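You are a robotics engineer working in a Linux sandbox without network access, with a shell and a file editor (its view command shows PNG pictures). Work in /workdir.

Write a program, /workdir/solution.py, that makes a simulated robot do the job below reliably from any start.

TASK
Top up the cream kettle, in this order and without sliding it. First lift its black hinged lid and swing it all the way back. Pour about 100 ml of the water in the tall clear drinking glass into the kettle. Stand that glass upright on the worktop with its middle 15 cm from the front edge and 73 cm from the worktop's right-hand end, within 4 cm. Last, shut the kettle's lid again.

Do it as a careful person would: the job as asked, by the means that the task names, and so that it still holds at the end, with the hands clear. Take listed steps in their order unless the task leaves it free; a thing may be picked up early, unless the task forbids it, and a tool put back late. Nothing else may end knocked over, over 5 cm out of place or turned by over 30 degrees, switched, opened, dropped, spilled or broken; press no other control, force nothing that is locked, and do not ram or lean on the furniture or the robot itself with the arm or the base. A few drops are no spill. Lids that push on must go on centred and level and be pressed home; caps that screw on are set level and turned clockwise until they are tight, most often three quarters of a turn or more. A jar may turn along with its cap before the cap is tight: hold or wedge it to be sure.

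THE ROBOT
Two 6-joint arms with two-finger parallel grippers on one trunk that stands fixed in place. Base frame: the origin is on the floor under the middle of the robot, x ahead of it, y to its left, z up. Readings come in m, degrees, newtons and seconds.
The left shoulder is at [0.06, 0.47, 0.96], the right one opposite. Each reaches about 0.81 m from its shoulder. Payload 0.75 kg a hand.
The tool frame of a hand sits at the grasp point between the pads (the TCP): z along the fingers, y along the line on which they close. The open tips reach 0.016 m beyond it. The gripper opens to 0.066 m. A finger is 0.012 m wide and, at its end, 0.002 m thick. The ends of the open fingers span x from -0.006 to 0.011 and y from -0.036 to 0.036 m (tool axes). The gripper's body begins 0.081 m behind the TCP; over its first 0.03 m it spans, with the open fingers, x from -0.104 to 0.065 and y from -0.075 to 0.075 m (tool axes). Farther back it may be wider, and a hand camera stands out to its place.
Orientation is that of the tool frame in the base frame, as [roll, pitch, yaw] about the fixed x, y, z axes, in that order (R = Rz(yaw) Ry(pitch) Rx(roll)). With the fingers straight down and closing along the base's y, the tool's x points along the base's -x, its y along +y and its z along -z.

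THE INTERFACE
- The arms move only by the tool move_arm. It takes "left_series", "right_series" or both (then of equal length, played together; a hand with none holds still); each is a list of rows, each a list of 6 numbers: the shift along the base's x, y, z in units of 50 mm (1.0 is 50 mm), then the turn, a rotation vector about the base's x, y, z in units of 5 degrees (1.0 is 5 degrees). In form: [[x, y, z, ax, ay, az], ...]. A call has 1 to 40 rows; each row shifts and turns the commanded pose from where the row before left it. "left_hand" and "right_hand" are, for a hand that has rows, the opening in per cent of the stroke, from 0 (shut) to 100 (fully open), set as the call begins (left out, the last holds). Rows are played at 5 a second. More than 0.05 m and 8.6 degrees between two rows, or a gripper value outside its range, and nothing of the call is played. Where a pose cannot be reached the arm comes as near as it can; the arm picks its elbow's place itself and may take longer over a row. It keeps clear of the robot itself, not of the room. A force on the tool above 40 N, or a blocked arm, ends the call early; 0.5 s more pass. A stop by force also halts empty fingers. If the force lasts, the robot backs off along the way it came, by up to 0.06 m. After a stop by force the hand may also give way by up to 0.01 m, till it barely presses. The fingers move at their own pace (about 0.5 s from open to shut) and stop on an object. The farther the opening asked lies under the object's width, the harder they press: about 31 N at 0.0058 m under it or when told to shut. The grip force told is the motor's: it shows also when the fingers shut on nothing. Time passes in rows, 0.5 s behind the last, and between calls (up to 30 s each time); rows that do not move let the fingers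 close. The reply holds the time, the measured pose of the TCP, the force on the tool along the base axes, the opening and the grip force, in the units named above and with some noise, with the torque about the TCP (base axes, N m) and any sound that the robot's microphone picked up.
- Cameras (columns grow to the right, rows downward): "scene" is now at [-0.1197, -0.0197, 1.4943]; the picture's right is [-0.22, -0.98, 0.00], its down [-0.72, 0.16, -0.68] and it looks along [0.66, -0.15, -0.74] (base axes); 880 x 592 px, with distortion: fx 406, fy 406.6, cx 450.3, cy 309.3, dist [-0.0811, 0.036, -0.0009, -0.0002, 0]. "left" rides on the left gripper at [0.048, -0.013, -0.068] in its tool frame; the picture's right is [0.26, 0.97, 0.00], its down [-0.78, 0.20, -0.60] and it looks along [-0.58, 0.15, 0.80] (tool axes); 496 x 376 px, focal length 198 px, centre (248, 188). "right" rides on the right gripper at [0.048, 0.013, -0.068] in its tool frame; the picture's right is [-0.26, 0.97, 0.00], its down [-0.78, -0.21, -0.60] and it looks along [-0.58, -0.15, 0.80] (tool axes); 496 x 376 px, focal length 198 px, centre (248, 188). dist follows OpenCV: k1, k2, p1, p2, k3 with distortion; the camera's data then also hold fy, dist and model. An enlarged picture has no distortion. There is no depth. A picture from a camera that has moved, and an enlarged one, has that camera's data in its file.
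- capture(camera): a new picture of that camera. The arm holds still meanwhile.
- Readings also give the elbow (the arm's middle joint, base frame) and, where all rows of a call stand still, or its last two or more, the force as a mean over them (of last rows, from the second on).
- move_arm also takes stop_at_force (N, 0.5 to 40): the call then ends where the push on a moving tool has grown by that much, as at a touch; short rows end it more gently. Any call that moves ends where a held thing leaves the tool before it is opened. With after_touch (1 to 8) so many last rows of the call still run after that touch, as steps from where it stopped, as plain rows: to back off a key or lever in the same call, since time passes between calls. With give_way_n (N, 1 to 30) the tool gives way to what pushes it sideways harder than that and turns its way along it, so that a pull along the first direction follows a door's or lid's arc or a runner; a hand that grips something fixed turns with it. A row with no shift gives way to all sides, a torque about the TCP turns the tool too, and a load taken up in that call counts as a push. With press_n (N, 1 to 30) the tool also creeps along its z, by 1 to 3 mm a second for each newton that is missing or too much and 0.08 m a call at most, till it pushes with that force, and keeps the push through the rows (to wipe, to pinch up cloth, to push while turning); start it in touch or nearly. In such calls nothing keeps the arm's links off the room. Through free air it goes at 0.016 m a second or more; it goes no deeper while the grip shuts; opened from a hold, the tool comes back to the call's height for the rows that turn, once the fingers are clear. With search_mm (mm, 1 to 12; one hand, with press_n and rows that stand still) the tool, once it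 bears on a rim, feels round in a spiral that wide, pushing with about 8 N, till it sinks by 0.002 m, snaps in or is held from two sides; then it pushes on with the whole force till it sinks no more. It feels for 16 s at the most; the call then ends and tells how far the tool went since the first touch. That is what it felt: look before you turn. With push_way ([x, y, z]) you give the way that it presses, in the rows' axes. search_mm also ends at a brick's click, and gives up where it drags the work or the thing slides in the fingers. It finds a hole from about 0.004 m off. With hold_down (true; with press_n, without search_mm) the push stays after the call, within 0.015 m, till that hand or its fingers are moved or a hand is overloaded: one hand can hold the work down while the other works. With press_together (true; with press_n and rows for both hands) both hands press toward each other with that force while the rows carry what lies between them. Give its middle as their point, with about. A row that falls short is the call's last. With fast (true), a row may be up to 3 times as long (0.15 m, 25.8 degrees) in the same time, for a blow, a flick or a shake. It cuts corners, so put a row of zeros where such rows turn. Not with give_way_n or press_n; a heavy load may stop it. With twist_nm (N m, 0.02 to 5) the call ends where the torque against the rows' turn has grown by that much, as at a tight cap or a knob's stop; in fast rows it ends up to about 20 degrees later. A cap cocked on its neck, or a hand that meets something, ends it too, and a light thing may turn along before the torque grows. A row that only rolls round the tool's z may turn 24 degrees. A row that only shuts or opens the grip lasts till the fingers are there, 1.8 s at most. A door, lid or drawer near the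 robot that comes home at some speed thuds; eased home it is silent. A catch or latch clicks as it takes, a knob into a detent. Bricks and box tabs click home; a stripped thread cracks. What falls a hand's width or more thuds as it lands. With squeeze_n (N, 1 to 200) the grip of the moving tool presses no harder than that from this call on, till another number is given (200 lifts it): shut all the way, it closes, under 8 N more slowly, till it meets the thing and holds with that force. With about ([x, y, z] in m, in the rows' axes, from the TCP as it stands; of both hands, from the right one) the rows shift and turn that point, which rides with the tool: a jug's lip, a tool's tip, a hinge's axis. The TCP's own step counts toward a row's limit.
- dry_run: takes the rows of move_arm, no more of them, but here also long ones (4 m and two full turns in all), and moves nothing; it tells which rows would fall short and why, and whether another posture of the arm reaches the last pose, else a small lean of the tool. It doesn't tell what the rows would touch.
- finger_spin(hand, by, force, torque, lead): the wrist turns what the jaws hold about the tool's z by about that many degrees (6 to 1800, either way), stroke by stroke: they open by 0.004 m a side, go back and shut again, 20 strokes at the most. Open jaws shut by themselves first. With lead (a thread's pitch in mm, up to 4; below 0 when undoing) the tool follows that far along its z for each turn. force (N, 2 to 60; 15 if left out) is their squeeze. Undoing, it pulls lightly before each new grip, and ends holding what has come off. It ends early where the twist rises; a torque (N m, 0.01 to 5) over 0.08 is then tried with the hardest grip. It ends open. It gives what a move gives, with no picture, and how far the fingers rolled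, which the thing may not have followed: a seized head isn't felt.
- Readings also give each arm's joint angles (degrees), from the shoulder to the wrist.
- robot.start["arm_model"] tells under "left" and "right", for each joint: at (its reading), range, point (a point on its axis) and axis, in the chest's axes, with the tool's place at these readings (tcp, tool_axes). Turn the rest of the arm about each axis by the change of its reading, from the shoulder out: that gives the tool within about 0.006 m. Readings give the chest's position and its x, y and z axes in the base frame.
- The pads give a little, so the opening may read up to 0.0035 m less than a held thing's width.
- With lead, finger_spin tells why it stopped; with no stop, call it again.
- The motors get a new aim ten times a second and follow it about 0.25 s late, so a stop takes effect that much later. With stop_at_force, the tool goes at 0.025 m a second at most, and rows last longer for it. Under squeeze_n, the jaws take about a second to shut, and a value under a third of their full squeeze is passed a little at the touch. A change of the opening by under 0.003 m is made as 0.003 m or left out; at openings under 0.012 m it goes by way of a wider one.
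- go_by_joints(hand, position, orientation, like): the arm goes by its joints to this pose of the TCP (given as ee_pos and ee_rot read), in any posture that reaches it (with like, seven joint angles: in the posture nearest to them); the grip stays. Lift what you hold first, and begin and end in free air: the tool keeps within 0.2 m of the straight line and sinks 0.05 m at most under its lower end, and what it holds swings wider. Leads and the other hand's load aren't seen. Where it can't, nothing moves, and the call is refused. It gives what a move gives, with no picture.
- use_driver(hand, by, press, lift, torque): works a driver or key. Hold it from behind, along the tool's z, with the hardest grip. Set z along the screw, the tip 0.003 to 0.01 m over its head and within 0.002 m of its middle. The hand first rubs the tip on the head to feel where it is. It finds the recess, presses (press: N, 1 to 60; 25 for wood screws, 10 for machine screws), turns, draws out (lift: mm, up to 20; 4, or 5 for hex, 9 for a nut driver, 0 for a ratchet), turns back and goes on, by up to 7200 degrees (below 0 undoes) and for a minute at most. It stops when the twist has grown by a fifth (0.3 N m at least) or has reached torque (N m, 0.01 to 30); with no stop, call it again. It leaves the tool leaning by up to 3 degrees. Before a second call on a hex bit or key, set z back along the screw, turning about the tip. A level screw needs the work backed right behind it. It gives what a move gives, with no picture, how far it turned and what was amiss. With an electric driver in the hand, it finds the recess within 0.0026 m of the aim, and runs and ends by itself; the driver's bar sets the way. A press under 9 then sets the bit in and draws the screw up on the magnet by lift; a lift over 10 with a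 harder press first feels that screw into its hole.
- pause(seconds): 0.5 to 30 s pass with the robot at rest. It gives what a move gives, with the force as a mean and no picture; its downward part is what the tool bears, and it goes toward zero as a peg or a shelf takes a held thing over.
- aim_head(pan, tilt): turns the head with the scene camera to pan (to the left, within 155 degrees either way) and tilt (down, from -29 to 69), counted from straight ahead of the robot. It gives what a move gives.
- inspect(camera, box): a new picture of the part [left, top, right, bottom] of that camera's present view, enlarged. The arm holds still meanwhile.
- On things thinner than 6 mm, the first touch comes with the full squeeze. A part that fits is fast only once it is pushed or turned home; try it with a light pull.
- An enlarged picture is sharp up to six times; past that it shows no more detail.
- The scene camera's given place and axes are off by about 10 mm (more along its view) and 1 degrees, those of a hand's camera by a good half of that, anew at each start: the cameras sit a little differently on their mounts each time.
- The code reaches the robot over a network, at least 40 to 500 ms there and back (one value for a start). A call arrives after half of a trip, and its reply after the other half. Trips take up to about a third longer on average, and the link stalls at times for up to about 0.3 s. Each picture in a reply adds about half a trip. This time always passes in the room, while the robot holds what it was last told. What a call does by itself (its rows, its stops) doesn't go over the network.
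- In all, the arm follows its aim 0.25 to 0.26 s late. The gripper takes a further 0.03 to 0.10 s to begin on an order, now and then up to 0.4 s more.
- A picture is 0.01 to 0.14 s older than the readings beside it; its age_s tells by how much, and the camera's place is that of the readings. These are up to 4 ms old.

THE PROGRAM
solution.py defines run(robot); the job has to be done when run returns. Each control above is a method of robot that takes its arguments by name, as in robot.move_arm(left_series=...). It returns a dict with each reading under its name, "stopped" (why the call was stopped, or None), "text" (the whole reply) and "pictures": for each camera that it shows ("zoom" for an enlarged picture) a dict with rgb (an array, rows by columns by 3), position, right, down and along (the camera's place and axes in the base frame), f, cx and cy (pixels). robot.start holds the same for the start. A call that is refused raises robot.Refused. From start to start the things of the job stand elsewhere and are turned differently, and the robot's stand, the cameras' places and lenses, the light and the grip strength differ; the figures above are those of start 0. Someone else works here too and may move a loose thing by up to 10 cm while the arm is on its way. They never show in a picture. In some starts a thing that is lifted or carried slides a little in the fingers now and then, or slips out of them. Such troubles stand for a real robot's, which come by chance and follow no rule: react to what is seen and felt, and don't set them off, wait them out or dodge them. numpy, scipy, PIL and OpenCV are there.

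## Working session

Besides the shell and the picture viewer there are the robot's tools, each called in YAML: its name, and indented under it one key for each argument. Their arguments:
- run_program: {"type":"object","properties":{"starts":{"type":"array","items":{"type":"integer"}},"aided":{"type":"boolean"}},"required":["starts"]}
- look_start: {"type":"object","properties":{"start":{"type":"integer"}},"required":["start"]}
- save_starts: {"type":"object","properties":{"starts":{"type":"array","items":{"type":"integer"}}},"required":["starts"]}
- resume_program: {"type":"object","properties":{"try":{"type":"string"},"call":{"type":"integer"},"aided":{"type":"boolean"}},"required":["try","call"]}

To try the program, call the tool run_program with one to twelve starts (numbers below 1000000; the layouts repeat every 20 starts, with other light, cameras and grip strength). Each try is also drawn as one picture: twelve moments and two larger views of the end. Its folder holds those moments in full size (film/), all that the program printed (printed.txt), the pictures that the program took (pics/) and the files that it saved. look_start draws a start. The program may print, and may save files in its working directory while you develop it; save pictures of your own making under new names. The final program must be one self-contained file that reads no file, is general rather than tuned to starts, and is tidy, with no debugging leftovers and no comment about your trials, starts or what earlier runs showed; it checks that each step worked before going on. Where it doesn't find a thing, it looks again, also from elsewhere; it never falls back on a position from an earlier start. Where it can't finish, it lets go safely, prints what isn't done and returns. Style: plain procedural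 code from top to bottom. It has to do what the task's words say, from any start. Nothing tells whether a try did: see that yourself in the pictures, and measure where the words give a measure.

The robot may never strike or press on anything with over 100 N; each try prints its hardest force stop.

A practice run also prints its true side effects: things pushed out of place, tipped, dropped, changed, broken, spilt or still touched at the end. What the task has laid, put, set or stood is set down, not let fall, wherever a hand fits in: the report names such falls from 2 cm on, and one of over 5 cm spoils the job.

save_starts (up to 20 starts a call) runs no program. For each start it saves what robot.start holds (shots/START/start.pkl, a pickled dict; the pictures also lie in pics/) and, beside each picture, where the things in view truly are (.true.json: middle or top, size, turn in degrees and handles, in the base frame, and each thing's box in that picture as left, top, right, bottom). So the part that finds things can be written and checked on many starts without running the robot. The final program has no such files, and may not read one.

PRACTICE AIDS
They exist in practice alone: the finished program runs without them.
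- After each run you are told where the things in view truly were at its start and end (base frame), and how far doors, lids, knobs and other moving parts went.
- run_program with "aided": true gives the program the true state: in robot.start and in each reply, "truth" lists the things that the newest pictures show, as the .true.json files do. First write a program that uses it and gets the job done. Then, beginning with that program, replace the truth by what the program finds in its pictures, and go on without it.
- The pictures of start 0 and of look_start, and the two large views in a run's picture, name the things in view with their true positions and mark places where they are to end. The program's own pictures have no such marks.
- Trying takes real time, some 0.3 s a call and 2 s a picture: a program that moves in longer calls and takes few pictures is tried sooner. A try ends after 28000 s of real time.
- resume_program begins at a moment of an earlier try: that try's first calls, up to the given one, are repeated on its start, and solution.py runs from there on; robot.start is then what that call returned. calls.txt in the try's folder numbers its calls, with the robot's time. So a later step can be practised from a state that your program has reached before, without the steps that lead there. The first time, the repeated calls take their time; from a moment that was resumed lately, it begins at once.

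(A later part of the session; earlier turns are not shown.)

```bash
cd /workdir && cat src/c_vision.py src/d_find.py
```

```text
# ---------------------------------------------------------------- fitting outlines to pictures
# A shape is a function of the eye's place in the shape's own frame and of one free measure.
# It returns strokes: points, directions along the outline, directions toward the brighter side,
# which points show, and whether the stroke is a thin dark line instead of an edge.
# A placing is [x, y, z, yaw, lean about x, lean about y, free measure].

def project(cam, P):
    d = np.asarray(P, float) - cam["position"]
    depth = np.maximum(d @ cam["along"], 1e-3)
    x, y = d @ cam["right"] / depth, d @ cam["down"] / depth
    if cam.get("dist") is not None:
        k1, k2, p1, p2, k3 = cam["dist"]
        r2 = np.minimum(x * x + y * y, 2.5)
        s = 1 + k1 * r2 + k2 * r2 ** 2 + k3 * r2 ** 3
        x, y = x * s + 2 * p1 * x * y + p2 * (r2 + 2 * x * x), y * s + p1 * (r2 + 2 * y * y) + 2 * p2 * x * y
    return np.stack([cam["cx"] + cam["f"] * x, cam["cy"] + cam.get("fy", cam["f"]) * y], -1)


def camera_axes(cam):
    return np.stack([cam["right"], cam["down"], cam["along"]], 1)


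def with_pose(cam, position, axes):
    return {**cam, "position": position, "right": axes[:, 0], "down": axes[:, 1], "along": axes[:, 2]}


def pixels_per_metre(cam, P):
    return cam["f"] / max(np.median((P - cam["position"]) @ cam["along"]), 0.02)


def shades(cam, blur, channels=(0, 1, 2)):
    """Log brightness, smoothed, with the masked parts blanked."""
    kept, key = cam.setdefault("shades", {}), (round(blur, 1), *channels)
    if key not in kept:
        image = np.log(cam["rgb"][..., channels].astype(np.float32).mean(2) + 20)
        kept[key] = cv2.GaussianBlur(image, (0, 0), key[0])
        if "mask" in cam:
            kept[key][cam["mask"]] = np.nan
    return kept[key]


def sample(image, uv):
    rows = np.clip(uv, -9, 9999).reshape(-1, uv.shape[-2], 2).astype(np.float32)
    return np.concatenate([cv2.remap(image, rows[k:k + 30000], None, cv2.INTER_LINEAR, borderValue=np.nan)
                           for k in range(0, len(rows), 30000)]).reshape(uv.shape[:-1])


def axes_of(placing):
    return rotation([placing[4], placing[5], 0]) @ turn(Z, placing[3])


def outline(cam, shape, placing):
    """The shape's points in the room and in the picture, their normals there, and their kinds."""
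    R = axes_of(placing)
    strokes = shape((cam["position"] - placing[:3]) @ R, placing[6])
    P, T, N = (np.concatenate([np.broadcast_to(s[k], s[0].shape) for s in strokes]) @ R.T for k in range(3))
    shows, line = (np.concatenate([np.broadcast_to(s[k], len(s[0])) for s in strokes]) for k in (3, 4))
    P = P + placing[:3]
    uv = project(cam, P)
    normal = unit(project(cam, P + 1e-3 * unit(T)) - uv)[:, ::-1] * [-1, 1]
    normal *= np.sign(((project(cam, P + 1e-3 * unit(N)) - uv) * normal).sum(1))[:, None]
    return P, uv, normal, shows, line


def contrast(cam, uv, normal, line, width, scale):
    """How strongly the picture shows the wanted edge or dark line at the pixels uv[..., point, 2]."""
    found = np.zeros(uv.shape[:-1], np.float32)
    if not line.all():
        image, at, step = shades(cam, max(0.7, width / 2)), uv[..., ~line, :], normal[~line] * max(1.0, width)
        found[..., ~line] = sample(image, at + step) - sample(image, at - step)
    if line.any():
        image, at = shades(cam, max(0.6, 0.0005 * scale), [2]), uv[..., line, :]
        step = normal[line] * max(1.8, 0.0025 * scale)
        found[..., line] = np.minimum(sample(image, at + step), sample(image, at - step)) - sample(image, at)
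    return found


def search(cam, shape, placing, moves, width, cap=0.35):
    """Scores for the shape after each of the moves: a shift, and perhaps a small turn in degrees.
    Each point that should show counts for or against it. width is the slack in metres, cap the
    contrast that counts in full."""
    P, _, normal, shows, line = outline(cam, shape, placing)
    scale = pixels_per_metre(cam, P)
    if not shows.any():
        return np.zeros(len(moves))
    P, normal, line = P[shows], normal[shows], line[shows]
    scores = []
    for part in np.array_split(moves, len(moves) // 8000 + 1):
        there = P if part.shape[1] == 3 else placing[:3] + (P - placing[:3]) @ flip(rotation(part[:, 3:]))
        found = contrast(cam, project(cam, there + part[:, None, :3]), normal, line, width * scale, scale) / cap
        scores.append((np.clip(np.nan_to_num(found), np.where(line, 0, -1), 1) - 0.4).sum(1))
    return np.concatenate(scores)


def fit(cam, shape, first, expected, spread, reaches):
    """Draws the shape onto the picture's edges, starting from the placing first and held to the
    expected one within the spread. Returns the placing and, for each point that should show,
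    whether the picture bears it out (NaN where it is hidden or out of the picture)."""
    x, spread = np.array(first, float), np.asarray(spread, float)
    for reach in reaches:
        P, uv, normal, shows, line = outline(cam, shape, x)
        scale = pixels_per_metre(cam, P)
        step = max(0.4, reach * scale / 20)
        offsets = np.arange(-20, 21) * step
        found = contrast(cam, uv + offsets[:, None, None] * normal, normal, line, 2 * step, scale)
        shows = shows & np.isfinite(found[20])
        found = np.nan_to_num(found)
        peak = np.clip((found * np.exp(-0.5 * (offsets[:, None] / (16 * step)) ** 2)).argmax(0), 1, 39)
        a, b, c = (found[peak + k, np.arange(len(uv))] for k in (-1, 0, 1))
        shift = offsets[peak] + step * np.clip(0.5 * (a - c) / np.minimum(a - 2 * b + c, -1e-6), -1, 1)
        target = uv + normal * shift[:, None]
        trust = np.clip(b / 0.25, 0, 1) * (b > 0.04) * shows
        slack = max(reach * scale / 4, 0.6)

        def misses(placing):
            return ((outline(cam, shape, placing)[1] - target) * normal).sum(1)

        for _ in range(3):
            miss = misses(x)
            slope = np.stack([(misses(x + 0.01 * d) - miss) * 100 for d in np.diag(spread)], 1)
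            weight = trust / (2 * slack * (1 + (miss / slack) ** 2)) ** 2
            x -= spread * np.linalg.solve(slope.T @ (slope * weight[:, None]) + np.eye(len(x)),
                                          slope.T @ (weight * miss) + (x - expected) / spread)
    return x, np.where(shows, (np.abs(misses(x)) < max(0.001 * scale, 1)) & (trust > 0.25), np.nan)


def share(borne_out):
    """The part of the points in view that the picture bears out; too few in view count as missing."""
    return np.nansum(borne_out) / max(np.isfinite(borne_out).sum(), min(0.4 * len(borne_out), 50))


def shifted(placing, move):
    move = np.r_[move, 0, 0, 0]
    return placing + np.r_[move[:3], move[5], move[3:5], 0]


# ---------------------------------------------------------------- shapes

def arc(radius, z, degrees):
    """Points of a level circle, the directions along it and the directions outward."""
    a = np.radians(degrees)
    out = np.stack([np.cos(a), np.sin(a), 0 * a], 1)
    return out * np.reshape(radius, (-1, 1)) + np.reshape(z, (-1, 1)) * Z, np.cross(Z, out), out


def straight(a, b, brighter, count, first=0.05, last=0.95, shows=True):
    a, b = np.array(a), np.array(b)
    return a + (b - a) * np.linspace(first, last, count)[:, None], b - a, np.array(brighter, float), shows, False


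def glass_shape(eye, depth):
    """The rim, about the origin, and the water's surface this far below it."""
    around = np.arange(0, 360, 7.5)
    return [(*arc(RIM_R, 0, around), True, True), (*arc(BORE_R, -depth, around), True, False)]


def rim_shape(eye, _):
    return glass_shape(eye, 0)[:1]


def water_shape(eye, depth):
    return glass_shape(eye, depth)[1:]


def finger_shape(eye, _):
    """The open fingers' edges, about the place that the hand camera should have on its mount."""
    strokes = []
    for s in ([1, 1, 1], [1, -1, 1]):
        top, low = np.array([0.0093, 0.0347, 0.016]) * s, np.array([-0.0006, 0.0333, 0.016]) * s
        strokes += [straight(top, np.multiply([0.0234, 0.061, -0.05], s), X, 16, 0.04, 0.4),
                    straight(low, np.multiply([-0.0231, 0.0393, -0.05], s), np.multiply([-1, -1, 0], s), 16, 0.04, 0.7),
                    straight(top - Y * s * 0.0012, low, np.multiply([0, -1, 1], s), 6, 0.2, 0.8)]
    return [(stroke[0] - [0.0475, 0, -0.0678], *stroke[1:]) for stroke in strokes]


def sight_is_free(P, eye, distance_to):
    way = P[:, None] + np.linspace(0.012, 0.2, 32)[:, None] * unit(eye - P)[:, None]
    return distance_to(way).min(1) > 0


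def body_strokes(eye):
    """The cream body's two sides, and the black ring at its foot."""
    toward, away = bearing(eye), np.hypot(eye[0], eye[1])
    z = np.linspace(0.04, 0.165, 14)
    lean = (0.0819 - 0.112 * eye[2]) / away
    strokes = []
    for s in (1, -1):
        P, _, out = arc(0.0819 - 0.112 * z, z, toward + s * np.degrees(np.arccos(np.clip(lean, -1, 1))) + 0 * z)
        strokes.append((P, Z - 0.112 * out, -out, lean < 0.9, False))
    front, low_enough = np.linspace(-60, 60, 21), eye[2] - 0.01 < 1.6 * (away - 0.07)
    return strokes + [(*arc(0.0785, 0.0145, toward + front)[:2], Z, np.cos(np.radians(front)) > lean + 0.1, False),
                      (*arc(0.0779, 0, toward + front), low_enough, False)]


def dome_strokes(eye):
    """The shut lid's outline: its flat dome behind, the steel band in front, and its straight edge."""
    around, axes = np.linspace(-128, 128, 49), np.array([0.059, 0.009])
    P, T, out = arc(axes[0], 0.198, around)
    N = unit(np.cross(T, eye - P))
    reach = unit(np.c_[(N * out).sum(1), N[:, 2]] * axes) * axes
    dome, band = arc(reach[:, 0], 0.198 + reach[:, 1], around)[0], arc(0.0589, 0.194, around)[0]
    shows, z = sees_into_spout(eye), 0.201 if eye[0] > -0.04 else 0.1955
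    return [(np.where(((dome - band) * N).sum(1, keepdims=True) > 0, dome, band), T, N, True, False),
            straight([-0.043, -0.024, z], [-0.043, 0.024, z], X, 10, shows=shows),
            *(straight([-0.0425, s * 0.032, 0.1995], [-0.0425, s * 0.04, 0.1995], -X, 4, shows=shows and eye[0] > -0.1)
              for s in (1, -1))]


def sees_into_spout(eye):
    return eye[0] < 0.1 * abs(eye[1]) or eye[2] - RIM_Z > np.hypot(eye[0], eye[1])


def spout_and_handle_strokes(eye):
    """The dark inside of the spout, and the handle."""
    strokes = [straight([-0.05, s * 0.026, 0.194], [-0.068, s * 0.0126, 0.194], [-1, s, 0], 10, shows=sees_into_spout(eye))
               for s in (1, -1)]
    bend = np.radians([0, 30, 60, 90])
    x = np.r_[0.072, 0.088, 0.1003 + 0.022 * np.sin(bend), np.linspace(0.123, 0.1263, 6), 0.097 + 0.03 * np.cos(bend)]
    z = np.r_[0.1772, 0.1782, 0.1573 + 0.022 * np.cos(bend), np.linspace(0.145, 0.0834, 6), 0.0711 - 0.03 * np.sin(bend)]
    core = np.stack([x, 0 * x, z], 1)
    T = np.gradient(core, axis=0)
    for s in (1, -1):
        out = s * unit(np.cross(T, eye - core))
        P = core + 0.0111 * out
        shows = sight_is_free(P, eye, lambda Q: to_corner(np.hypot(Q[..., 0], Q[..., 1]) - 0.083 + 0.1 * Q[..., 2],
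                                                          Q[..., 2] - 0.204))
        strokes.append((P, T, out, shows, False))
    return strokes


def lid_edge(radius, z, front):
    """Points round the lid at one height, which is cut straight in front, as for arc."""
    side, half = np.linspace(50, np.degrees(np.arccos(front / radius)) - 2, 14), np.sqrt(radius ** 2 - front ** 2)
    cut = np.broadcast_arrays(*straight([front, -half, z], [front, half, z], -X, 14)[:3])
    return [np.vstack(pair) for pair in zip(arc(radius, z, np.r_[-side, side]), cut)]


def lid_strokes(eye, lid):
    """The lid's own outline when it stands at this angle: its rounded edge, or the plug under it."""
    swing = turn(Y, lid)
    (edge, T, out), plug = lid_edge(0.0565, 0.198, -0.038), lid_edge(0.051, 0.189, -0.034)[0]
    N = unit(np.cross(T, (eye - HINGE) @ swing + HINGE - edge))
    N *= np.sign((N * out).sum(1))[:, None]
    edge = edge + 0.002 * N
    P = np.where(((edge - plug) * N).sum(1, keepdims=True) > 0, edge, plug)
    return [((P - HINGE) @ swing.T + HINGE, T @ swing.T, N @ swing.T, True, False)]


def about_top(strokes):
    return [(stroke[0] - Z * RIM_Z, *stroke[1:]) for stroke in strokes]


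def kettle_shape(eye, lid):
    """The kettle about the middle of its mouth, with the lid at this angle."""
    eye = eye + Z * RIM_Z
    strokes = body_strokes(eye) + spout_and_handle_strokes(eye)
    if lid < 20:
        return about_top(strokes + dome_strokes(eye))
    strokes.append((*arc(MOUTH_R, 0.1945, np.linspace(-128, 128, 49)), True, False))
    strokes = [(P, T, N, shows & sight_is_free(P, eye, lambda Q: to_lid(Q, LID_OPEN) - 0.003), line)
               for P, T, N, shows, line in strokes]
    return about_top(strokes + lid_strokes(eye, lid))


def jug_shape(eye, _):
    """What looks alike however the kettle is turned: its body, and the dark top's near edge."""
    eye = eye + Z * RIM_Z
    return about_top(body_strokes(eye) + [(*arc(0.058, 0.1935, bearing(eye) + np.linspace(-70, 70, 15)), True, False)])


def fittings_shape(eye, lid):
    """What tells how the kettle is turned."""
    eye = eye + Z * RIM_Z
    return about_top(spout_and_handle_strokes(eye) + (lid_strokes(eye, lid) if lid >= 20 else dome_strokes(eye)[1:]))


# ---------------------------------------------------------------- finding things in pictures

def remounted(cam, error):
    """The head camera with the error of its mount, a shift and a turn in its own axes, made good."""
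    A = camera_axes(cam)
    return with_pose(cam, cam["position"] + A @ error[:3], A @ rotation(error[3:]))


def top_view(cam, xs, ys, channels=(0, 1, 2)):
    """The picture as seen from straight above the worktop; rows go along x, columns along y."""
    return sample(shades(cam, 0.6, channels), project(cam, grid(xs, ys, [WORKTOP_Z]).reshape(len(xs), len(ys), 3)))


def worktop_corner(cam):
    """The front edge, a dark band between the orange cupboards and the top, and the right end."""
    xs, ys = np.arange(0.1, 0.55, 0.002), np.arange(-0.3, 0.2, 0.005)
    light = np.ma.median(np.ma.masked_invalid(top_view(cam, xs, ys)), 1)
    orange = np.ma.median(np.ma.masked_invalid(top_view(cam, xs, ys, [0]) - top_view(cam, xs, ys, [2])), 1)
    band = (light[20:] - light[16:-4] + light[:-20] - light[4:-16] + 3 * (orange[:-20] - orange[20:])).filled(0)
    k = band.argmax() + 10
    k += (light[k + 2:k + 22] - light[k:k + 20]).argmax() + 1
    edge = xs[k] - 0.015
    xs, ys = edge + np.arange(0.03, 0.25, 0.004), np.arange(-0.85, -0.3, 0.002)
    light = np.ma.median(np.ma.masked_invalid(top_view(cam, xs, ys)), 0)
    orange = np.ma.median(np.ma.masked_invalid(top_view(cam, xs, ys, [0]) - top_view(cam, xs, ys, [2])), 0)
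    step = (light[6:] - light[:-6] + 2 * (orange[6:] - orange[:-6])).filled(0)
    return (edge, ys[step.argmax() + 3]) if band.max() > 0.4 and step.max() > 0.15 else None


def head_mount_error(cams):
    """The error of the head camera's mount under which its pictures of the worktop agree."""
    xs, ys = np.arange(0.3, 0.7, 0.002), np.arange(-0.55, 0.6, 0.002)
    views = [top_view(cam, xs, ys) for cam in cams]
    grain = [np.uint8(np.clip(128 + 500 * np.nan_to_num(v - cv2.GaussianBlur(v, (0, 0), 4)), 0, 255)) for v in views]
    matches = []
    for i in range(len(cams)):
        both = cv2.erode(np.uint8(np.isfinite(views[i] + views[i - 1])), np.ones((41, 41)), borderValue=0)
        here = cv2.goodFeaturesToTrack(grain[i], 400, 0.002, 10, mask=both)
        if here is not None:
            there, tracked, _ = cv2.calcOpticalFlowPyrLK(grain[i], grain[i - 1], here, None)
            matches.append([(cam, (np.c_[[xs[0], ys[0]] + 0.002 * px[:, 0, ::-1], np.full(len(px), WORKTOP_Z)]
                                   - cam["position"])[tracked[:, 0] > 0] @ camera_axes(cam))
                            for cam, px in ((cams[i], here), (cams[i - 1], there))])

    def misses(error, slack):
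        out = [error / spread]
        for (first, a), (second, b) in matches:
            first, second = remounted(first, error), remounted(second, error)
            ray = a @ camera_axes(first).T
            seen = (first["position"] + ray * (WORKTOP_Z - first["position"][2]) / ray[:, 2:]
                    - second["position"]) @ camera_axes(second)
            out.append((seen[:, :2] / seen[:, 2:] - b[:, :2] / b[:, 2:]).ravel() * second["f"] / slack)
        return np.concatenate(out)

    error, spread = np.zeros(6), np.array([0.01, 0.01, 0.015, 1, 1, 1])
    for slack in (3, 1, 0.4, 0.25):
        error = least_squares(misses, error, loss="cauchy", x_scale=spread, args=(slack,)).x
    return error


def likely_places(cam, room, shape, height, step, count):
    """The best few places on the worktop for a round shape at this height, best first."""
    shifts = grid(np.arange(0.02, 0.4, step), np.arange(-0.06, 0.06, step), [0])
    middles = [np.array([room["edge"], y, WORKTOP_Z + height]) for y in room["end"] + np.arange(0.06, 1.0, 0.12)]
    scores = np.concatenate([search(cam, shape, np.r_[m, 0, 0, 0, 0], shifts, step) for m in middles])
    places = np.concatenate([m + shifts for m in middles])
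    found = []
    for _ in range(count):
        found.append(places[scores.argmax()])
        scores[np.linalg.norm(places - found[-1], axis=1) < 0.04] = -np.inf
    return found


def kettle_in_zoom(cam, top):
    """The kettle's placing near this place of its mouth, and the share of its outline that shows."""
    x = np.r_[top, 0, 0, 0, 0]
    x = fit(cam, jug_shape, x, x, [0.02, 0.02, 0.004, 10, 0.4, 0.4, 1], (0.012, 0.006, 0.003))[0]
    yaws = np.arange(-180, 180, 4)
    scores = np.array([[search(cam, fittings_shape, np.r_[x[:3], yaw, x[4:6], lid], np.zeros((1, 3)), 0.004)[0]
                        for yaw in yaws] for lid in (0, LID_OPEN)]).max(0)
    peaks = [k for k in np.argsort(-scores) if scores[k] >= np.roll(scores, 3 - k)[:7].max()]
    fits = [fit(cam, kettle_shape, np.r_[x[:3], yaw, x[4:6], lid], np.r_[top, yaw, 0, 0, lid],
                [0.02, 0.02, 0.004, 10, 0.4, 0.4, 8 if lid else 0.01], (0.012, 0.008, 0.005, 0.003, 0.002))
            for yaw in yaws[peaks[:3]] for lid in (0, LID_OPEN)]
    x, borne_out = max(fits, key=lambda f: np.nansum(f[1] - 0.5))
    return x, share(borne_out)


def around(cam, place, span, step, distances):
    """Shifts within the span across the line of sight to this place, at these distances along it."""
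    ahead = unit(place - cam["position"])
    across = unit(np.cross(ahead, Z))
    sideways = np.arange(-span, span + 1e-6, step)
    return grid(sideways, sideways, distances) @ [across, np.cross(ahead, across), ahead]


def without_arms(cam, balls):
    """The enlarged picture with all that is black and lies near these balls masked."""
    light = cv2.GaussianBlur(cam["rgb"].mean(2).astype(np.float32), (0, 0), 2)
    near = np.zeros(light.shape, np.uint8)
    for middle, radius in balls:
        if (middle - cam["position"]) @ cam["along"] > 0.1:
            reach = (radius + 0.02) * pixels_per_metre(cam, middle[None])
            cv2.circle(near, [int(v) for v in project(cam, middle)], int(reach), 1, -1)
    dark = near * (light < 0.5 * np.percentile(light, 70))
    dark = cv2.dilate(cv2.erode(dark, np.ones((11, 11))), np.ones((23, 23)))
    return {**cam, "mask": dark > 0, "shades": {}}


def rim_in_zoom(cam, expected, span, lean):
    """The placing of a glass whose rim lies within the span of the expected one, and leans from it
    by about so many degrees; and the share of the rim that shows. The picture says little of its distance."""
    shifts = around(cam, expected[:3], span, 0.001, [0])
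    x = shifted(expected, shifts[search(cam, rim_shape, expected, shifts, 0.001).argmax()])
    x, borne_out = fit(cam, rim_shape, x, x, [0.0015] * 3 + [1, lean, lean, 1], (0.003, 0.002, 0.0015, 0.001))
    return x, share(borne_out)


def water_in_zoom(cam, x, lean, depths):
    """How far below the rim of the upright glass x the water lies, and the share of its edge that shows."""
    across = unit(np.cross(x[:3] - cam["position"], Z))
    down = -axes_of(x)[:, 2]
    shifts = grid(np.linspace(-0.002, 0.002, 9) * lean, np.arange(*depths, 0.001)) @ [across, down]
    x = np.r_[x[:6], 0]
    x[6] = shifts[search(cam, water_shape, x, shifts, 0.001, 0.2).argmax()] @ down
    x, borne_out = fit(cam, glass_shape, x, x, [0.003] * 3 + [1, lean, lean, 0.05], (0.004, 0.003, 0.002, 0.001))
    return x, share(np.split(borne_out, 2)[1])


def glass_from_hand(cam, expected, span, lean):
    """The same from a hand camera, for a glass whose water level is known. Either ring is sought
    first, and then the glass is swayed about that ring till the other one fits too."""
    shifts = around(cam, expected[:3], span, 0.0015, np.linspace(-span, span, 11))
    leanings = [shifted(expected, np.r_[0, 0, 0, tip]) for tip in grid(*[[-1.3 * lean, 0, 1.3 * lean]] * 2)]
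    tips = grid(np.linspace(-span, span, 7) / 2, *[np.linspace(-2.4, 2.4, 21) * lean] * 2, [0])
    fits = []
    for ring, below in ((rim_shape, 0), (water_shape, expected[6])):
        scores = np.array([search(cam, ring, x, shifts, 0.0015, 0.25) for x in leanings])
        k, i = np.unravel_index(scores.argmax(), scores.shape)
        x = fit(cam, ring, shifted(leanings[k], shifts[i]), expected, [span] * 3 + [1, lean, lean, 1e-4], (0.003, 0.002))[0]
        middle = x[:3] - axes_of(x)[:, 2] * below
        x = np.r_[middle + axes_of(expected)[:, 2] * below, expected[3:]]
        moves = np.c_[tips[:, :1] * unit(middle - cam["position"]) + np.cross(np.radians(tips[:, 1:]), x[:3] - middle), tips[:, 1:]]
        x = shifted(x, moves[(search(cam, glass_shape, x, moves, 0.0015, 0.25) - (tips[:, 1:] ** 2).sum(1) / lean ** 2 / 2).argmax()])
        x, borne_out = fit(cam, glass_shape, x, expected, [span] * 3 + [1, lean, lean, 0.002], (0.004, 0.003, 0.002, 0.001))
        fits.append((x, *(share(half) for half in np.split(borne_out, 2))))
    return max(fits, key=lambda f: f[1] + f[2])


def glass_in_fingers(cam, last):
    """The same for a held glass, which may have slid down and swung since it was last seen."""
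    fits = []
    for slide, span, lean in ((0, 0.003, 0.5), (0.008, 0.012, 3), (0.032, 0.015, 6), (0.06, 0.018, 14)):
        fits.append(glass_from_hand(cam, shifted(last, -axes_of(last)[:, 2] * slide), span, lean))
        if sum(fits[-1][1:]) > 1.05:
            break
    return max(fits, key=lambda f: f[1] + f[2])


def nominal_mount(hand):
    """Where the hand camera should sit in the tool frame, and its axes there."""
    side = INWARD[hand]
    right = unit([-0.2588 * side, 0.9659, 0])
    along = unit([-0.5760, -0.1543 * side, 0.8027])
    along = unit(along - right * (along @ right))
    return np.array([0.0475, 0.0131 * side, -0.0678]), np.stack([right, np.cross(along, right), along], 1)


def hand_mount(hand, picture):
    """The hand camera's true place and axes in the tool frame, from the open fingers in its
    picture, and the share of their edges that bears this out."""
    place, axes = nominal_mount(hand)
    cam = with_pose({**picture, "shades": {}}, place, axes)
    expected = np.r_[place * [1, 0, 1], 0, 0, 0, 0]
    shifts = grid(*[np.arange(-0.024, 0.0241, 0.002)] * 3)
    x = shifted(expected, shifts[search(cam, finger_shape, expected, shifts, 0.002, 0.6).argmax()])
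    x, borne_out = fit(cam, finger_shape, x, expected, [0.005] * 3 + [0.4] * 4, (0.004, 0.002, 0.001))
    return expected[:3] + axes_of(x).T @ (place - x[:3]), axes_of(x).T @ axes, share(borne_out)


def from_hand(hand, picture, mount):
    """A hand camera's picture with its true mount, and with the open fingers masked."""
    place, axes = nominal_mount(hand)
    R = camera_axes(picture) @ axes.T
    tcp = picture["position"] - R @ place
    cam = with_pose(picture, tcp + R @ mount[0], R @ mount[1])
    finger = np.array([[.0115, .0347, .018], [-.002, .032, .018], [-.025, .037, -.05], [-.02, .09, -.05],
                       [.03, .07, -.045], [.021, .048, -.02]])
    mask = np.zeros(picture["rgb"].shape[:2], np.uint8)
    for s in (1, -1):
        cv2.fillPoly(mask, [np.int32(project(cam, tcp + finger * [1, s, 1] @ R.T))], 1)
    return {**cam, "mask": mask > 0, "shades": {}}


def kettle_from_hand(cam, expected, last):
    """The kettle's placing as a hand camera sees it, and the share of its outline that shows.
    It is sought near where it last seemed to be, and all round the expected placing."""
    shifts, fits = grid(*[np.arange(-0.036, 0.0361, 0.004)] * 3), []
    leanings = [shifted(expected, np.r_[0, 0, 0, tip]) for tip in [np.zeros(3), *grid(*[[-3, 3]] * 3)]]
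    for x in [last] + [shifted(x, shifts[search(cam, kettle_shape, x, shifts, 0.004).argmax()]) for x in leanings]:
        for size in (1, 0.5):
            moves = DICE.normal(size=(2000, 6)) * np.repeat([0.003, 2], 3) * size
            x = shifted(x, moves[search(cam, kettle_shape, x, moves, 0.003 * size).argmax()])
        fits.append(fit(cam, kettle_shape, x, expected, [0.02] * 3 + [3.5] * 3 + [0.01], (0.008, 0.005, 0.003, 0.002)))
    x, borne_out = max(fits, key=lambda f: np.nansum(f[1] - 0.4))
    return x, share(borne_out)
```

```bash
cd /workdir && cat src/b_plan.py src/e_move.py src/z_dbg.py src/mk.sh
```

```text
# ---------------------------------------------------------------- planning

def best_of(ease_of, gap_of, bonus, need_gap, enough_ease=20):
    """Picks among candidate paths. ease_of is [posture, candidate]; gap_of(indices) gives the
    candidates' least gaps. Returns the score, the candidate and the wrist posture, or None."""
    margin = ease_of.max(0)
    hope = np.where(margin > 2, np.minimum(margin, enough_ease) + bonus, -np.inf)
    order = np.argsort(-hope)[:np.isfinite(hope).sum()]
    best = None
    for part in np.array_split(order, len(order) // 60 + 1):
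        if not len(part) or (best and best[0] >= hope[part[0]]):
            break
        gap = gap_of(part)
        score = np.where(gap > 0, hope[part] - 30 * np.maximum(1 - gap / need_gap, 0), -np.inf)
        if np.isfinite(score.max()) and (not best or score.max() > best[0]):
            i = part[score.argmax()]
            best = (score.max(), i, ease_of[:, i].argmax())
    return best


def only(ease_of, posture):
    """Rules out the other wrist posture, unless posture is None."""
    if posture is not None:
        ease_of[1 - posture] = -np.inf
    return ease_of


def knob_path(room, options, angles):
    """Tool poses that ride on the knob. An option gives the fingers' azimuth and pitch with the
    lid shut, and how far toward their tips the knob lies."""
    K = turn(Z, room["yaw"])
    R = turn(K[:, 1], angles) @ tool_axes(options[..., 0], options[..., 1])[..., None, :, :]
    knob = room["kettle"] + (HINGE + turn(Y, angles) @ (KNOB - HINGE)) @ K.T
    return knob - R[..., 2] * options[..., 2, None, None], R


def aloof(p, R):
    """The same poses drawn back and up, from where the hand camera sees the kettle."""
    return p - R[..., 2] * 0.04 + Z * 0.025, R


def plan_opening(room, hand):
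    """How this hand can take the knob and swing the lid: (score, option, posture) or None."""
    options = grid(bearing(room["kettle"] - SHOULDER[hand]) + np.arange(-70, 71, 4.),
                   (10, 13, 16, 20, 24, 30, 36), (0.002, 0.008))
    angles = np.linspace(0, LID_OPEN, 8)
    p, R = knob_path(room, options, angles)
    above = aloof(p, R)[0]

    def gap_of(i):
        P, r = arm_balls(hand, p[i], R[i], hand_balls(0.021))
        K = in_kettle(room, P)
        d = np.minimum(to_body(K) - 0.004, to_lid(K, angles[:, None], False))
        return np.minimum(1000 * (np.minimum(d, to_room(room, P) - 0.02) - r).min((1, 2)),
                          gaps(room, hand, above[i], R[i], hand_balls(0.066)).min(1) - 14)

    best = best_of(ease(hand, np.concatenate([above[:, ::-1], p], 1), np.concatenate([R[:, ::-1], R], 1)), gap_of,
                   -0.3 * np.abs(options[:, 1] - 22) - 600 * options[:, 2], 4, 26)
    return best and (best[0], options[best[1]], best[2])


def sweep_path(room, options):
    """Tool poses that take the fingertips from behind the raised lid to above the kettle's middle.
    An option gives the fingers' azimuth and pitch, and how far to the side they pass."""
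    way = grid(np.linspace(0.125, 0.015, 4), [0], [0.275]) + options[..., 2, None, None] * Y
    p = room["kettle"] + way @ turn(Z, room["yaw"]).T
    return p, np.broadcast_to(tool_axes(options[..., 0], options[..., 1])[..., None, :, :], p.shape + (3,))


def plan_shutting(room, hand):
    """How this hand can tip the lid shut: (score, option, posture) or None."""
    options = grid(bearing(room["kettle"] - SHOULDER[hand]) + np.arange(-70, 71, 5.), np.arange(-14, 57, 7.),
                   np.linspace(-0.036, 0.036, 5))
    p, R = sweep_path(room, options)
    best = best_of(ease(hand, p, R), lambda i: np.minimum(gaps(room, hand, p[i, 0], R[i, 0], hand_balls(0)),
                                                          gaps({**room, "lid": 0}, hand, p[i], R[i], hand_balls(0)).min(1)),
                   -0.05 * np.abs(options[:, 1] - 25) - 100 * np.abs(options[:, 2]), 28)
    return best and (best[0], options[best[1]], best[2])


def choose_hand(room, plan):
    """The hand for which this planner finds the better way, its option and its wrist's posture."""
    found = [(*best, hand) for hand in HANDS for best in [plan(room, hand)] if best]
    if not found:
        raise Trouble("neither hand can reach the lid")
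    _, option, posture, hand = max(found, key=lambda way: way[0])
    return hand, option, posture


def side_hold():
    """Pose of the glass in the tool frame when it is gripped from the side."""
    R = tool_axes(0, GRIP_PITCH)
    return -R.T @ Z * GRIP_HEIGHT, R.T


def carrying(hold, foot, axes):
    """The tool pose that puts the held glass's foot and axes here."""
    R = axes @ hold[1].T
    return foot - R @ hold[0], R


def pour_path(room, hold, option, tilts):
    """Tool poses that bring the lip over the kettle while tilting the glass. An option gives the
    fingers' azimuth, the side to which the foot swings, the tilt axis's skew, the lip's place over
    the mouth, and its shift from there when upright; both toward the foot, toward the arm and up."""
    option, tilts = np.asarray(option)[..., None, :], np.asarray(tilts)
    azimuth, side = option[..., 0], np.sign(option[..., 1])
    axis = turn(Z, azimuth + option[..., 2])[..., 0]
    foot_way = side[..., None] * np.cross(Z, axis)
    tip = turn(axis, side * tilts)
    shift = option[..., 3:6] + option[..., 6:9] * np.clip(1 - tilts[:, None] / 58, 0, 1) ** [2, 2, 1]
    lip = (room["kettle"] + Z * (RIM_Z + shift[..., 2:]) + foot_way * (STREAM_THROW + shift[..., :1])
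           - axis * shift[..., 1:2])
    return carrying(hold, lip - apply(tip, Z * GLASS_H - foot_way * GLASS_R), tip @ turn(Z, azimuth))


def plan_pour(room, grip, hold):
    """How the glass can be poured from with this grip: the score and the option for pour_path."""
    hand, way, posture = grip
    low, high = np.array([[-10, -1, -25, -0.02, -0.02, 0.04, 0, 0, 0], [70, 1, 25, 0.02, 0.02, 0.085, 0.14, 0.08, 0.14]])
    found = (-np.inf, None, None)
    for stride in (1, 1, 0.2, 0.15, 0.1, 0.07):
        if stride == 1 or found[1] is None:
            drawn = DICE.uniform(low, high, (1500, 9))
        else:
            drawn = np.clip(found[2] + stride * (high - low) * DICE.normal(size=(500, 9)), low, high)
        options = np.c_[bearing(room["kettle"] - SHOULDER[hand]) + way * INWARD[hand] * drawn[:, 0], drawn[:, 1:]]
        p, R = pour_path(room, hold, options, [0, 10, 20, 30, 40, 50, 60, 72, 84])
        roll = arm_joints(hand, p[:, 0], R[:, 0])[0][posture, :, 3]
        margin = np.where(roll * way * (1 - 2 * posture) > 10, only(ease(hand, p, R), posture), -np.inf)
        bonus = (9 + 3 * way - 0.1 * np.abs(drawn[:, 2]) - (np.hypot(drawn[:, 3], drawn[:, 4]) / 0.012) ** 2
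                 - 200 * drawn[:, 5] - drawn[:, 6:] @ [5, 5, 20])
        best = best_of(np.where(np.minimum(margin, 20) + bonus > found[0], margin, -np.inf),
                       lambda i: gaps({**room, "glass": None}, hand, p[i], R[i], loaded_balls(hold)).min(1), bonus, 24)
        if best and best[0] > found[0]:
            found = best[0], options[best[1]], drawn[best[1]]
    return found[:2]


def side_path(foot, azimuth):
    """Poses from which the hand looks at an upright glass, far and near, the grip and the lift."""
    R = tool_axes(azimuth, GRIP_PITCH)[..., None, :, :]
    back, up = np.array([[0.08, 0.045, 0, 0], [0.085, 0.003, 0, LIFT]])[..., None]
    p = foot[..., None, :] + Z * (GRIP_HEIGHT + up) - turn(Z, azimuth)[..., None, :, 0] * back
    return p, np.broadcast_to(R, p.shape + (3,))


def side_access(room, hand, way, feet):
    """How easily the hand takes or leaves the glass at these places, and from which azimuths;
    both as [posture, place]."""
    offsets = np.arange(10, 81, 7.)
    azimuths = bearing(feet - SHOULDER[hand])[:, None] + way * INWARD[hand] * offsets
    p, R = side_path(feet[:, None], azimuths)
    margin = ease(hand, p, R)
    gap, easy = np.zeros(azimuths.shape), margin.max(0) > 2
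    gap[easy] = gaps({**room, "glass": None}, hand, p[easy], R[easy], hand_balls(0.066)).min(1)
    score = np.minimum(margin, 20) - 30 * np.maximum(1 - gap / 30, 0) - 0.03 * np.abs(offsets - (35, 60, 15)[room["troubles"] % 3]) - (way < 0)
    score = np.where((margin > 2) & (gap > 0), score, -np.inf)
    return score.max(-1), azimuths[np.arange(len(feet)), score.argmax(-1)]


def goal_of(room):
    return np.array([room["edge"] + GOAL_FROM_EDGE, room["end"] + GOAL_FROM_END, WORKTOP_Z])


def free_places(room):
    """Where the glass may stand for a while, in sight and apart from its goal, and how good each is."""
    feet = grid(room["edge"] + np.arange(0.055, 0.24, 0.02), room["end"] + np.arange(0.15, 0.9, 0.02), [WORKTOP_Z])
    K = in_kettle(room, feet[:, None] + Z * np.array([[0.02], [0.08], [0.15]]))
    to_kettle = np.minimum(to_body(K), to_lid(K, room["lid"])).min(1) - GLASS_R
    in_sight = sight_is_free(K[:, 0], in_kettle(room, room["eye"]), lambda Q: to_body(Q) - GLASS_R)
    worth = 20 - 400 * np.maximum(0.05 - to_kettle, 0) - 200 * np.maximum(room["edge"] + 0.08 - feet[:, 0], 0)
    keep = in_sight & (to_kettle > 0.025) & (np.linalg.norm(feet - goal_of(room), axis=1) > 0.07)
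    return feet[keep], worth[keep]


def plan_carry(room, to_pour, grip=None):
    """The next leg of the glass's way, either to a hand that can pour or to the goal. The way may
    lead over free places, where one grip leaves the glass and another takes it.
    Returns the grip and where that leaves the glass; None stands for pouring."""
    free, worth = free_places(room)
    feet, worth = np.vstack([free, goal_of(room), room["stood"]]), np.r_[worth, -np.inf, -np.inf]
    access = np.concatenate([side_access(room, hand, way, feet)[0] for hand, way, _ in GRIPS[::2]])
    access[:, :-2] = np.minimum(access[:, :-2], worth[:-2] + 0.1 * access[:, :-2])
    pouring = np.array([plan_pour(room, g, side_hold())[0] if to_pour else -np.inf for g in GRIPS])
    standing = np.full(len(feet), -np.inf)
    standing[-2] = -np.inf if to_pour else np.inf
    for _ in range(3):
        leaving = np.minimum(access, standing) - 3 * np.linalg.norm(feet - room["stood"], axis=1)
        holding = np.maximum(pouring, leaving.max(1))
        standing[:-2] = np.minimum(access, holding[:, None]).max(0)[:-2] - RELAY_COST
    taking = np.minimum(access[:, -1], holding) if grip is None else np.where([g == grip for g in GRIPS], holding, -np.inf)
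    k = taking.argmax()
    if not np.isfinite(taking[k]):
        raise Trouble("no hand can bring the glass where it has to go")
    dbg('carry plan', GRIPS[k], taking[k], 'pour', pouring[k], feet[leaving[k].argmax()], access[k, -1], access[k, leaving[k].argmax()])
    return GRIPS[k], None if pouring[k] >= holding[k] else feet[leaving[k].argmax()]


def plan_route(room, hand, posture, start, end, balls, others=(), foot=None):
    """A smooth path between two poses that is easy for the arm and clear of the room. Its turns
    stray from the shortest only about the vertical, so a glass stays upright. Given the place of
    that glass's foot in the tool frame, the path keeps it low over the worktop where it can."""
    def paths(bends, steps):
        t = np.linspace(0, 1, steps)[:, None]
        stray = np.hstack([9 * t * (1 - t) ** 3, 15 * (t * (1 - t)) ** 2, 9 * t ** 3 * (1 - t)]) @ bends
        return (start[0] + t * (end[0] - start[0]) + stray[..., :3],
                turn(Z, stray[..., 3]) @ rotation(t * turn_between(start[1], end[1])) @ start[1])

    found = (-np.inf, np.zeros((3, 4)))
    for stride in (0, 0.3, 1, 0.6, 0.3, 0.15, 0.08):
        stride = stride if np.isfinite(found[0]) or not stride else DICE.uniform(0.1, 1, (300, 1, 1))
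        drawn = DICE.normal(size=(300, 3, 4)) * [0.07, 0.05, 0.07, 18] * (DICE.random((300, 1, 4)) < 0.6)
        bends = np.unique(found[1] + stride * drawn, axis=0)
        p, R = paths(bends, 25)
        steps = np.linalg.norm(np.diff(p, axis=1), axis=-1)
        wanted = np.full(p.shape[:2], 40.0)
        for pose in (start, end):
            there = gaps(room, hand, *pose, balls, others)
            wanted = np.minimum(wanted, there + 250 * np.linalg.norm(p - pose[0], axis=-1))
        bonus = -15 * steps.sum(1) - 0.02 * np.abs(bends[:, :, 3]).sum(1)
        if foot is not None:
            feet = (p + R @ foot)[:, 1:]
            exposed = np.maximum(feet[..., 2] - WORKTOP_Z - LIFT, 2 * (room["edge"] + 0.04 - feet[..., 0]))
            bonus -= 30 * (steps * np.clip(exposed / 0.04, 0, 1)).sum(1)
        margin = only(ease(hand, p[:, 1:], R[:, 1:]), posture)
        best = best_of(np.where(np.minimum(margin, 20) + bonus > found[0], margin, -np.inf),
                       lambda i: (gaps(room, hand, p[i], R[i], balls, others) - wanted[i]).min(1) + 25, bonus, 25)
        if best and best[0] > found[0]:
            found = best[0], bends[best[1]]
    if not np.isfinite(found[0]):
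        raise Trouble(f"the {hand} arm has no clear way")
    return paths(found[1], 60)


def folded(q):
    """The joints with the arm folded up out of the way and the wrist left as it is."""
    return np.r_[5, -40, 110, q[3:]]


def held_at_tilt(degrees):
    """Millilitres that stay in the glass at this tilt."""
    across = np.linspace(-1, 1, 201) * BORE_R
    depth = np.clip(GLASS_H - FLOOR_H - (BORE_R - across) * np.tan(np.radians(degrees))[..., None], 0, None)
    return 1e6 * (depth * 2 * np.sqrt(BORE_R ** 2 - across ** 2)).sum(-1) * BORE_R / 100


def tilt_that_leaves(millilitres):
    tilts = np.linspace(88, 0, 177)
    return np.interp(millilitres, held_at_tilt(tilts), tilts)


def volume_at(depth):
    """Millilitres in the upright glass when the water lies this far below the rim."""
    return 1e6 * np.pi * BORE_R ** 2 * (GLASS_H - FLOOR_H - depth)


def depth_of(millilitres):
    return GLASS_H - FLOOR_H - millilitres / (1e6 * np.pi * BORE_R ** 2)


# ---------------------------------------------------------------- moving and looking

def call(bot, name, **arguments):
    """Calls the robot, and keeps its readings and what it heard."""
    try:
        reply = getattr(bot["robot"], name)(**arguments)
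    except bot["robot"].Refused as refusal:
        raise Trouble(f"{name} was refused: {refusal}") from refusal
    bot["now"] = {**bot["now"], **reply}
    bot["heard"] += "".join(line for line in reply["text"].splitlines() if "heard" in line)
    return reply


def pose(bot, hand):
    return (np.array(bot["now"][hand + "_ee_pos"]),
            Rotation.from_euler("xyz", bot["now"][hand + "_ee_rot"], degrees=True).as_matrix())


def joints(bot, hand):
    return np.delete(bot["now"][hand + "_joint angles"], 2)


def posture_of(bot, hand):
    return int(joints(bot, hand)[4] < 0)


def width(bot, hand):
    return bot["now"][hand + "_gripper_width"]


def against_friction(bot, hand, p, R):
    """The path with each joint sent ahead by its play wherever it turns back, and by its sag."""
    q, _, wrist, _ = arm_joints(hand, p, R)
    q, held_out = q[posture_of(bot, hand)], np.linalg.norm((wrist - SHOULDER[hand])[:, :2], axis=1)
    p, R, first = p.copy(), R.copy(), bot["play"][hand]
    for k in range(1, len(p)):
        bot["play"][hand] = np.clip(bot["play"][hand] + np.clip((q[k] - q[k - 1]) / 0.03, -1, 1), -1, 1)
        lead = JOINT_PLAY * (bot["play"][hand] - first)
        lead[1] -= SHOULDER_SAG * (held_out[k] - held_out[0])
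        plain, ahead = arm_pose(hand, q[k]), arm_pose(hand, q[k] + lead)
        p[k], R[k] = p[k] + ahead[0] - plain[0], ahead[1] @ plain[1].T @ R[k]
    return p, R


def play(bot, hand, p, R, speed, rate, **options):
    """Takes the tool from where it is through the poses, easing in and out. speed and rate are the
    metres and degrees that a row may have. Returns why it was stopped, or None."""
    here, axes = pose(bot, hand)
    p, R = np.vstack([here, p]), np.concatenate([axes[None], np.reshape(R, (-1, 3, 3))])
    shifts, turns = np.diff(p, axis=0), turn_between(R[:-1], R[1:])
    effort = np.maximum(np.linalg.norm(shifts, axis=1) / speed, np.linalg.norm(turns, axis=1) / rate) + 1e-6
    count = int(effort.sum()) + 3
    pace = np.minimum(np.minimum(np.arange(count) + 1, count - np.arange(count)), 3)
    pace = np.r_[0, pace, [0] * min(count // 5, 3)]
    at = np.interp(np.cumsum(pace) / pace.sum() * effort.sum(), np.cumsum(np.r_[0, effort]), np.arange(len(p)))
    k = np.minimum(at.astype(int), len(shifts) - 1)
    part = (at - k)[:, None]
    P, Q = against_friction(bot, hand, p[k] + part * shifts[k], rotation(part * turns[k]) @ R[k])
    rows = np.hstack([np.diff(P, axis=0) / 0.05, turn_between(Q[:-1], Q[1:]) / 5])
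    for first in range(0, len(rows), 40):
        stopped = call(bot, "move_arm", **{hand + "_series": rows[first:first + 40].tolist()}, **options)["stopped"]
        if stopped:
            bot["play"][hand] = np.array([0, 1, 1, 0, 0, 0.0])
            return stopped
    dbg_move(bot, hand, here, axes, p[-1], R[-1])


def follow(bot, hand, p, R, speed=0.03, rate=6.0):
    """The same for a move that has to reach its end."""
    stopped = play(bot, hand, p, R, speed, rate)
    if stopped:
        raise Trouble(f"the {hand} arm was stopped: {stopped}")
    if np.linalg.norm(pose(bot, hand)[0] - np.reshape(p, (-1, 3))[-1]) > 0.035:
        raise Trouble(f"the {hand} arm did not get where it was sent")


def settle(bot, hand, p, R, within=(3, 3, 3), tries=4, speed=0.012):
    """Goes to the pose, to within so many millimetres along each of the tool's axes."""
    for _ in range(tries):
        here, axes = pose(bot, hand)
        if (1000 * np.abs((p - here) @ R) < within).all() and np.linalg.norm(turn_between(axes, R)) < 1.5:
            break
        follow(bot, hand, p, R, speed, 4.0)


def set_grip(bot, hand, opening):
    call(bot, "move_arm", **{hand + "_series": [[0.0] * 6] * 4, hand + "_hand": opening})


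def balls_of(bot, hand):
    """The arm as it stands, as a list of middles and radii."""
    return list(zip(*arm_balls(hand, *pose(bot, hand), hand_balls(width(bot, hand)))))


def go_by_joints(bot, hand, q):
    p, R = arm_pose(hand, q)
    bot["play"][hand] = np.clip(bot["play"][hand] + q - joints(bot, hand), -1, 1)
    call(bot, "go_by_joints", hand=hand, position=p.tolist(), like=np.insert(q, 2, 0).tolist(),
         orientation=Rotation.from_matrix(R).as_euler("xyz", degrees=True).tolist())


def travel(bot, room, hand, end, posture, opening):
    """Moves an empty hand through free air to the pose. If its wrist has to be set another way for
    that, this is done first with the arm folded; where there is no direct way, by a straight wrist."""
    set_grip(bot, hand, opening)
    wanted = folded(arm_joints(hand, *end)[0][posture])
    if np.abs(wanted - joints(bot, hand))[3:].max() > 60 or wanted[4] * joints(bot, hand)[4] < 0:
        fold(bot, room, hand)
        try:
            go_by_joints(bot, hand, wanted)
        except Trouble:
            dbg('REFUSED', joints(bot, hand), wanted)
            for q in (folded(joints(bot, hand)), wanted):
                go_by_joints(bot, hand, np.r_[q[:4], 8 * np.sign(q[4]), q[5]])
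            go_by_joints(bot, hand, wanted)
    fly(bot, room, hand, end)


def fly(bot, room, hand, end):
    p, R = plan_route(room, hand, posture_of(bot, hand), pose(bot, hand), end, hand_balls(width(bot, hand)),
                      balls_of(bot, OTHER[hand]))
    follow(bot, hand, p[1:], R[1:])


def is_folded(bot, hand):
    return np.abs(folded(joints(bot, hand)) - joints(bot, hand)).max() < 25


def fold(bot, room, hand):
    """Takes an empty hand up and back, clear of the work and of the head camera's view."""
    if not is_folded(bot, hand):
        fly(bot, room, hand, arm_pose(hand, folded(joints(bot, hand))))


def head_picture(bot):
    bot["view"] = remounted(call(bot, "capture", camera="scene")["pictures"]["scene"], bot["head"])
    return bot["view"]


def aim_head(bot, pan, tilt):
    call(bot, "aim_head", pan=float(pan), tilt=float(tilt))
    return head_picture(bot)


def head_zoom(bot, place, reach):
    """An enlarged picture of all within the reach of this place."""
    for _ in range(2):
        view = bot["view"]
        middle, half = project(view, place), reach * pixels_per_metre(view, place[None])
        size = np.array(view["rgb"].shape[1::-1])
        if (middle > half).all() and (middle < size - half).all():
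            break
        way = unit(place - view["position"])
        aim_head(bot, bearing(way), np.clip(-np.degrees(np.arcsin(way[2])), -25, 65))
    box = np.r_[np.maximum(middle - half, 0), np.minimum(middle + half, size)]
    return remounted(call(bot, "inspect", camera="scene", box=[int(v) for v in box])["pictures"]["zoom"], bot["head"])


def hand_picture(bot, hand):
    return from_hand(hand, call(bot, "capture", camera=hand)["pictures"][hand], bot["mount"][hand])


def offset_of(bot, hand, seen, expected):
    """How far the tool's read place lies from its true one, and the turn from its true axes to its
    read ones, given where its camera sees a thing whose true placing is the expected one."""
    turned = axes_of(seen) @ axes_of(expected).T
    here = pose(bot, hand)[0]
    return here - expected[:3] - turned.T @ (here - seen[:3]), turned


_n=[0]; _calls=[0]; _log=[]
_call=call
def call(bot,name,**a):
    _calls[0]+=1; r=_call(bot,name,**a)
    if r.get('stopped'): dbg('STOPPED',name,r['stopped'])
    return r
def dbg(*a,pic=None):
    np.set_printoptions(suppress=True,precision=4,linewidth=200)
    t=' '.join((str(round(float(v),3)) if isinstance(v,(float,np.floating)) else str(v)) for v in a).replace('np.float64','').replace('array','')
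    if pic:
        _n[0]+=1; cam,shape,x=pic; im=np.clip(255*(cam['rgb']/255)**0.75,0,255).astype(np.uint8)
        if shape:
            P,uv,n,shows,line=outline(cam,shape,x)
            for u in uv[shows]:
                if np.all(np.abs(u)<5000): cv2.circle(im,tuple(int(v) for v in np.round(u*16)),int(im.shape[1]/32),(0,255,0),-1,cv2.LINE_AA,4)
        cv2.imwrite(f'd{_n[0]:02d}_{a[0].replace(" ","_")}.jpg',im[...,::-1]); t=f'd{_n[0]:02d} '+t
        import pickle; pickle.dump(({k:(np.uint8(v) if k=='rgb' else v) for k,v in cam.items() if k!='shades'},x,_calls[0]),open(f'd{_n[0]:02d}.pkl','wb'))
    with open('log.txt','a') as f: f.write(f'[{_calls[0]}] {t}\n')
def dbg_move(bot,hand,p0,R0,p,R):
    k=posture_of(bot,hand); q0,q1,q=(arm_joints(hand,*x)[0][k] for x in ((p0,R0),(p,R),pose(bot,hand)))
    with open('moves.txt','a') as f: f.write(f"[{_calls[0]}] {hand} d {np.linalg.norm(p-p0)*1000:.0f} err {((pose(bot,hand)[0]-p)*1000).round(1)} q {q.round()[:3]} dq {(q1-q0).round(1)} qerr {(q-q1).round(2)} F {np.linalg.norm(bot['now'][hand+'_ft_force']):.0f} spare {arm_joints(hand,p,R)[3]*1000:.0f}\n")
#!/bin/bash
cd /workdir/src && cat [a-z]_*.py > ../solution.py && python3 -m py_compile ../solution.py
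```

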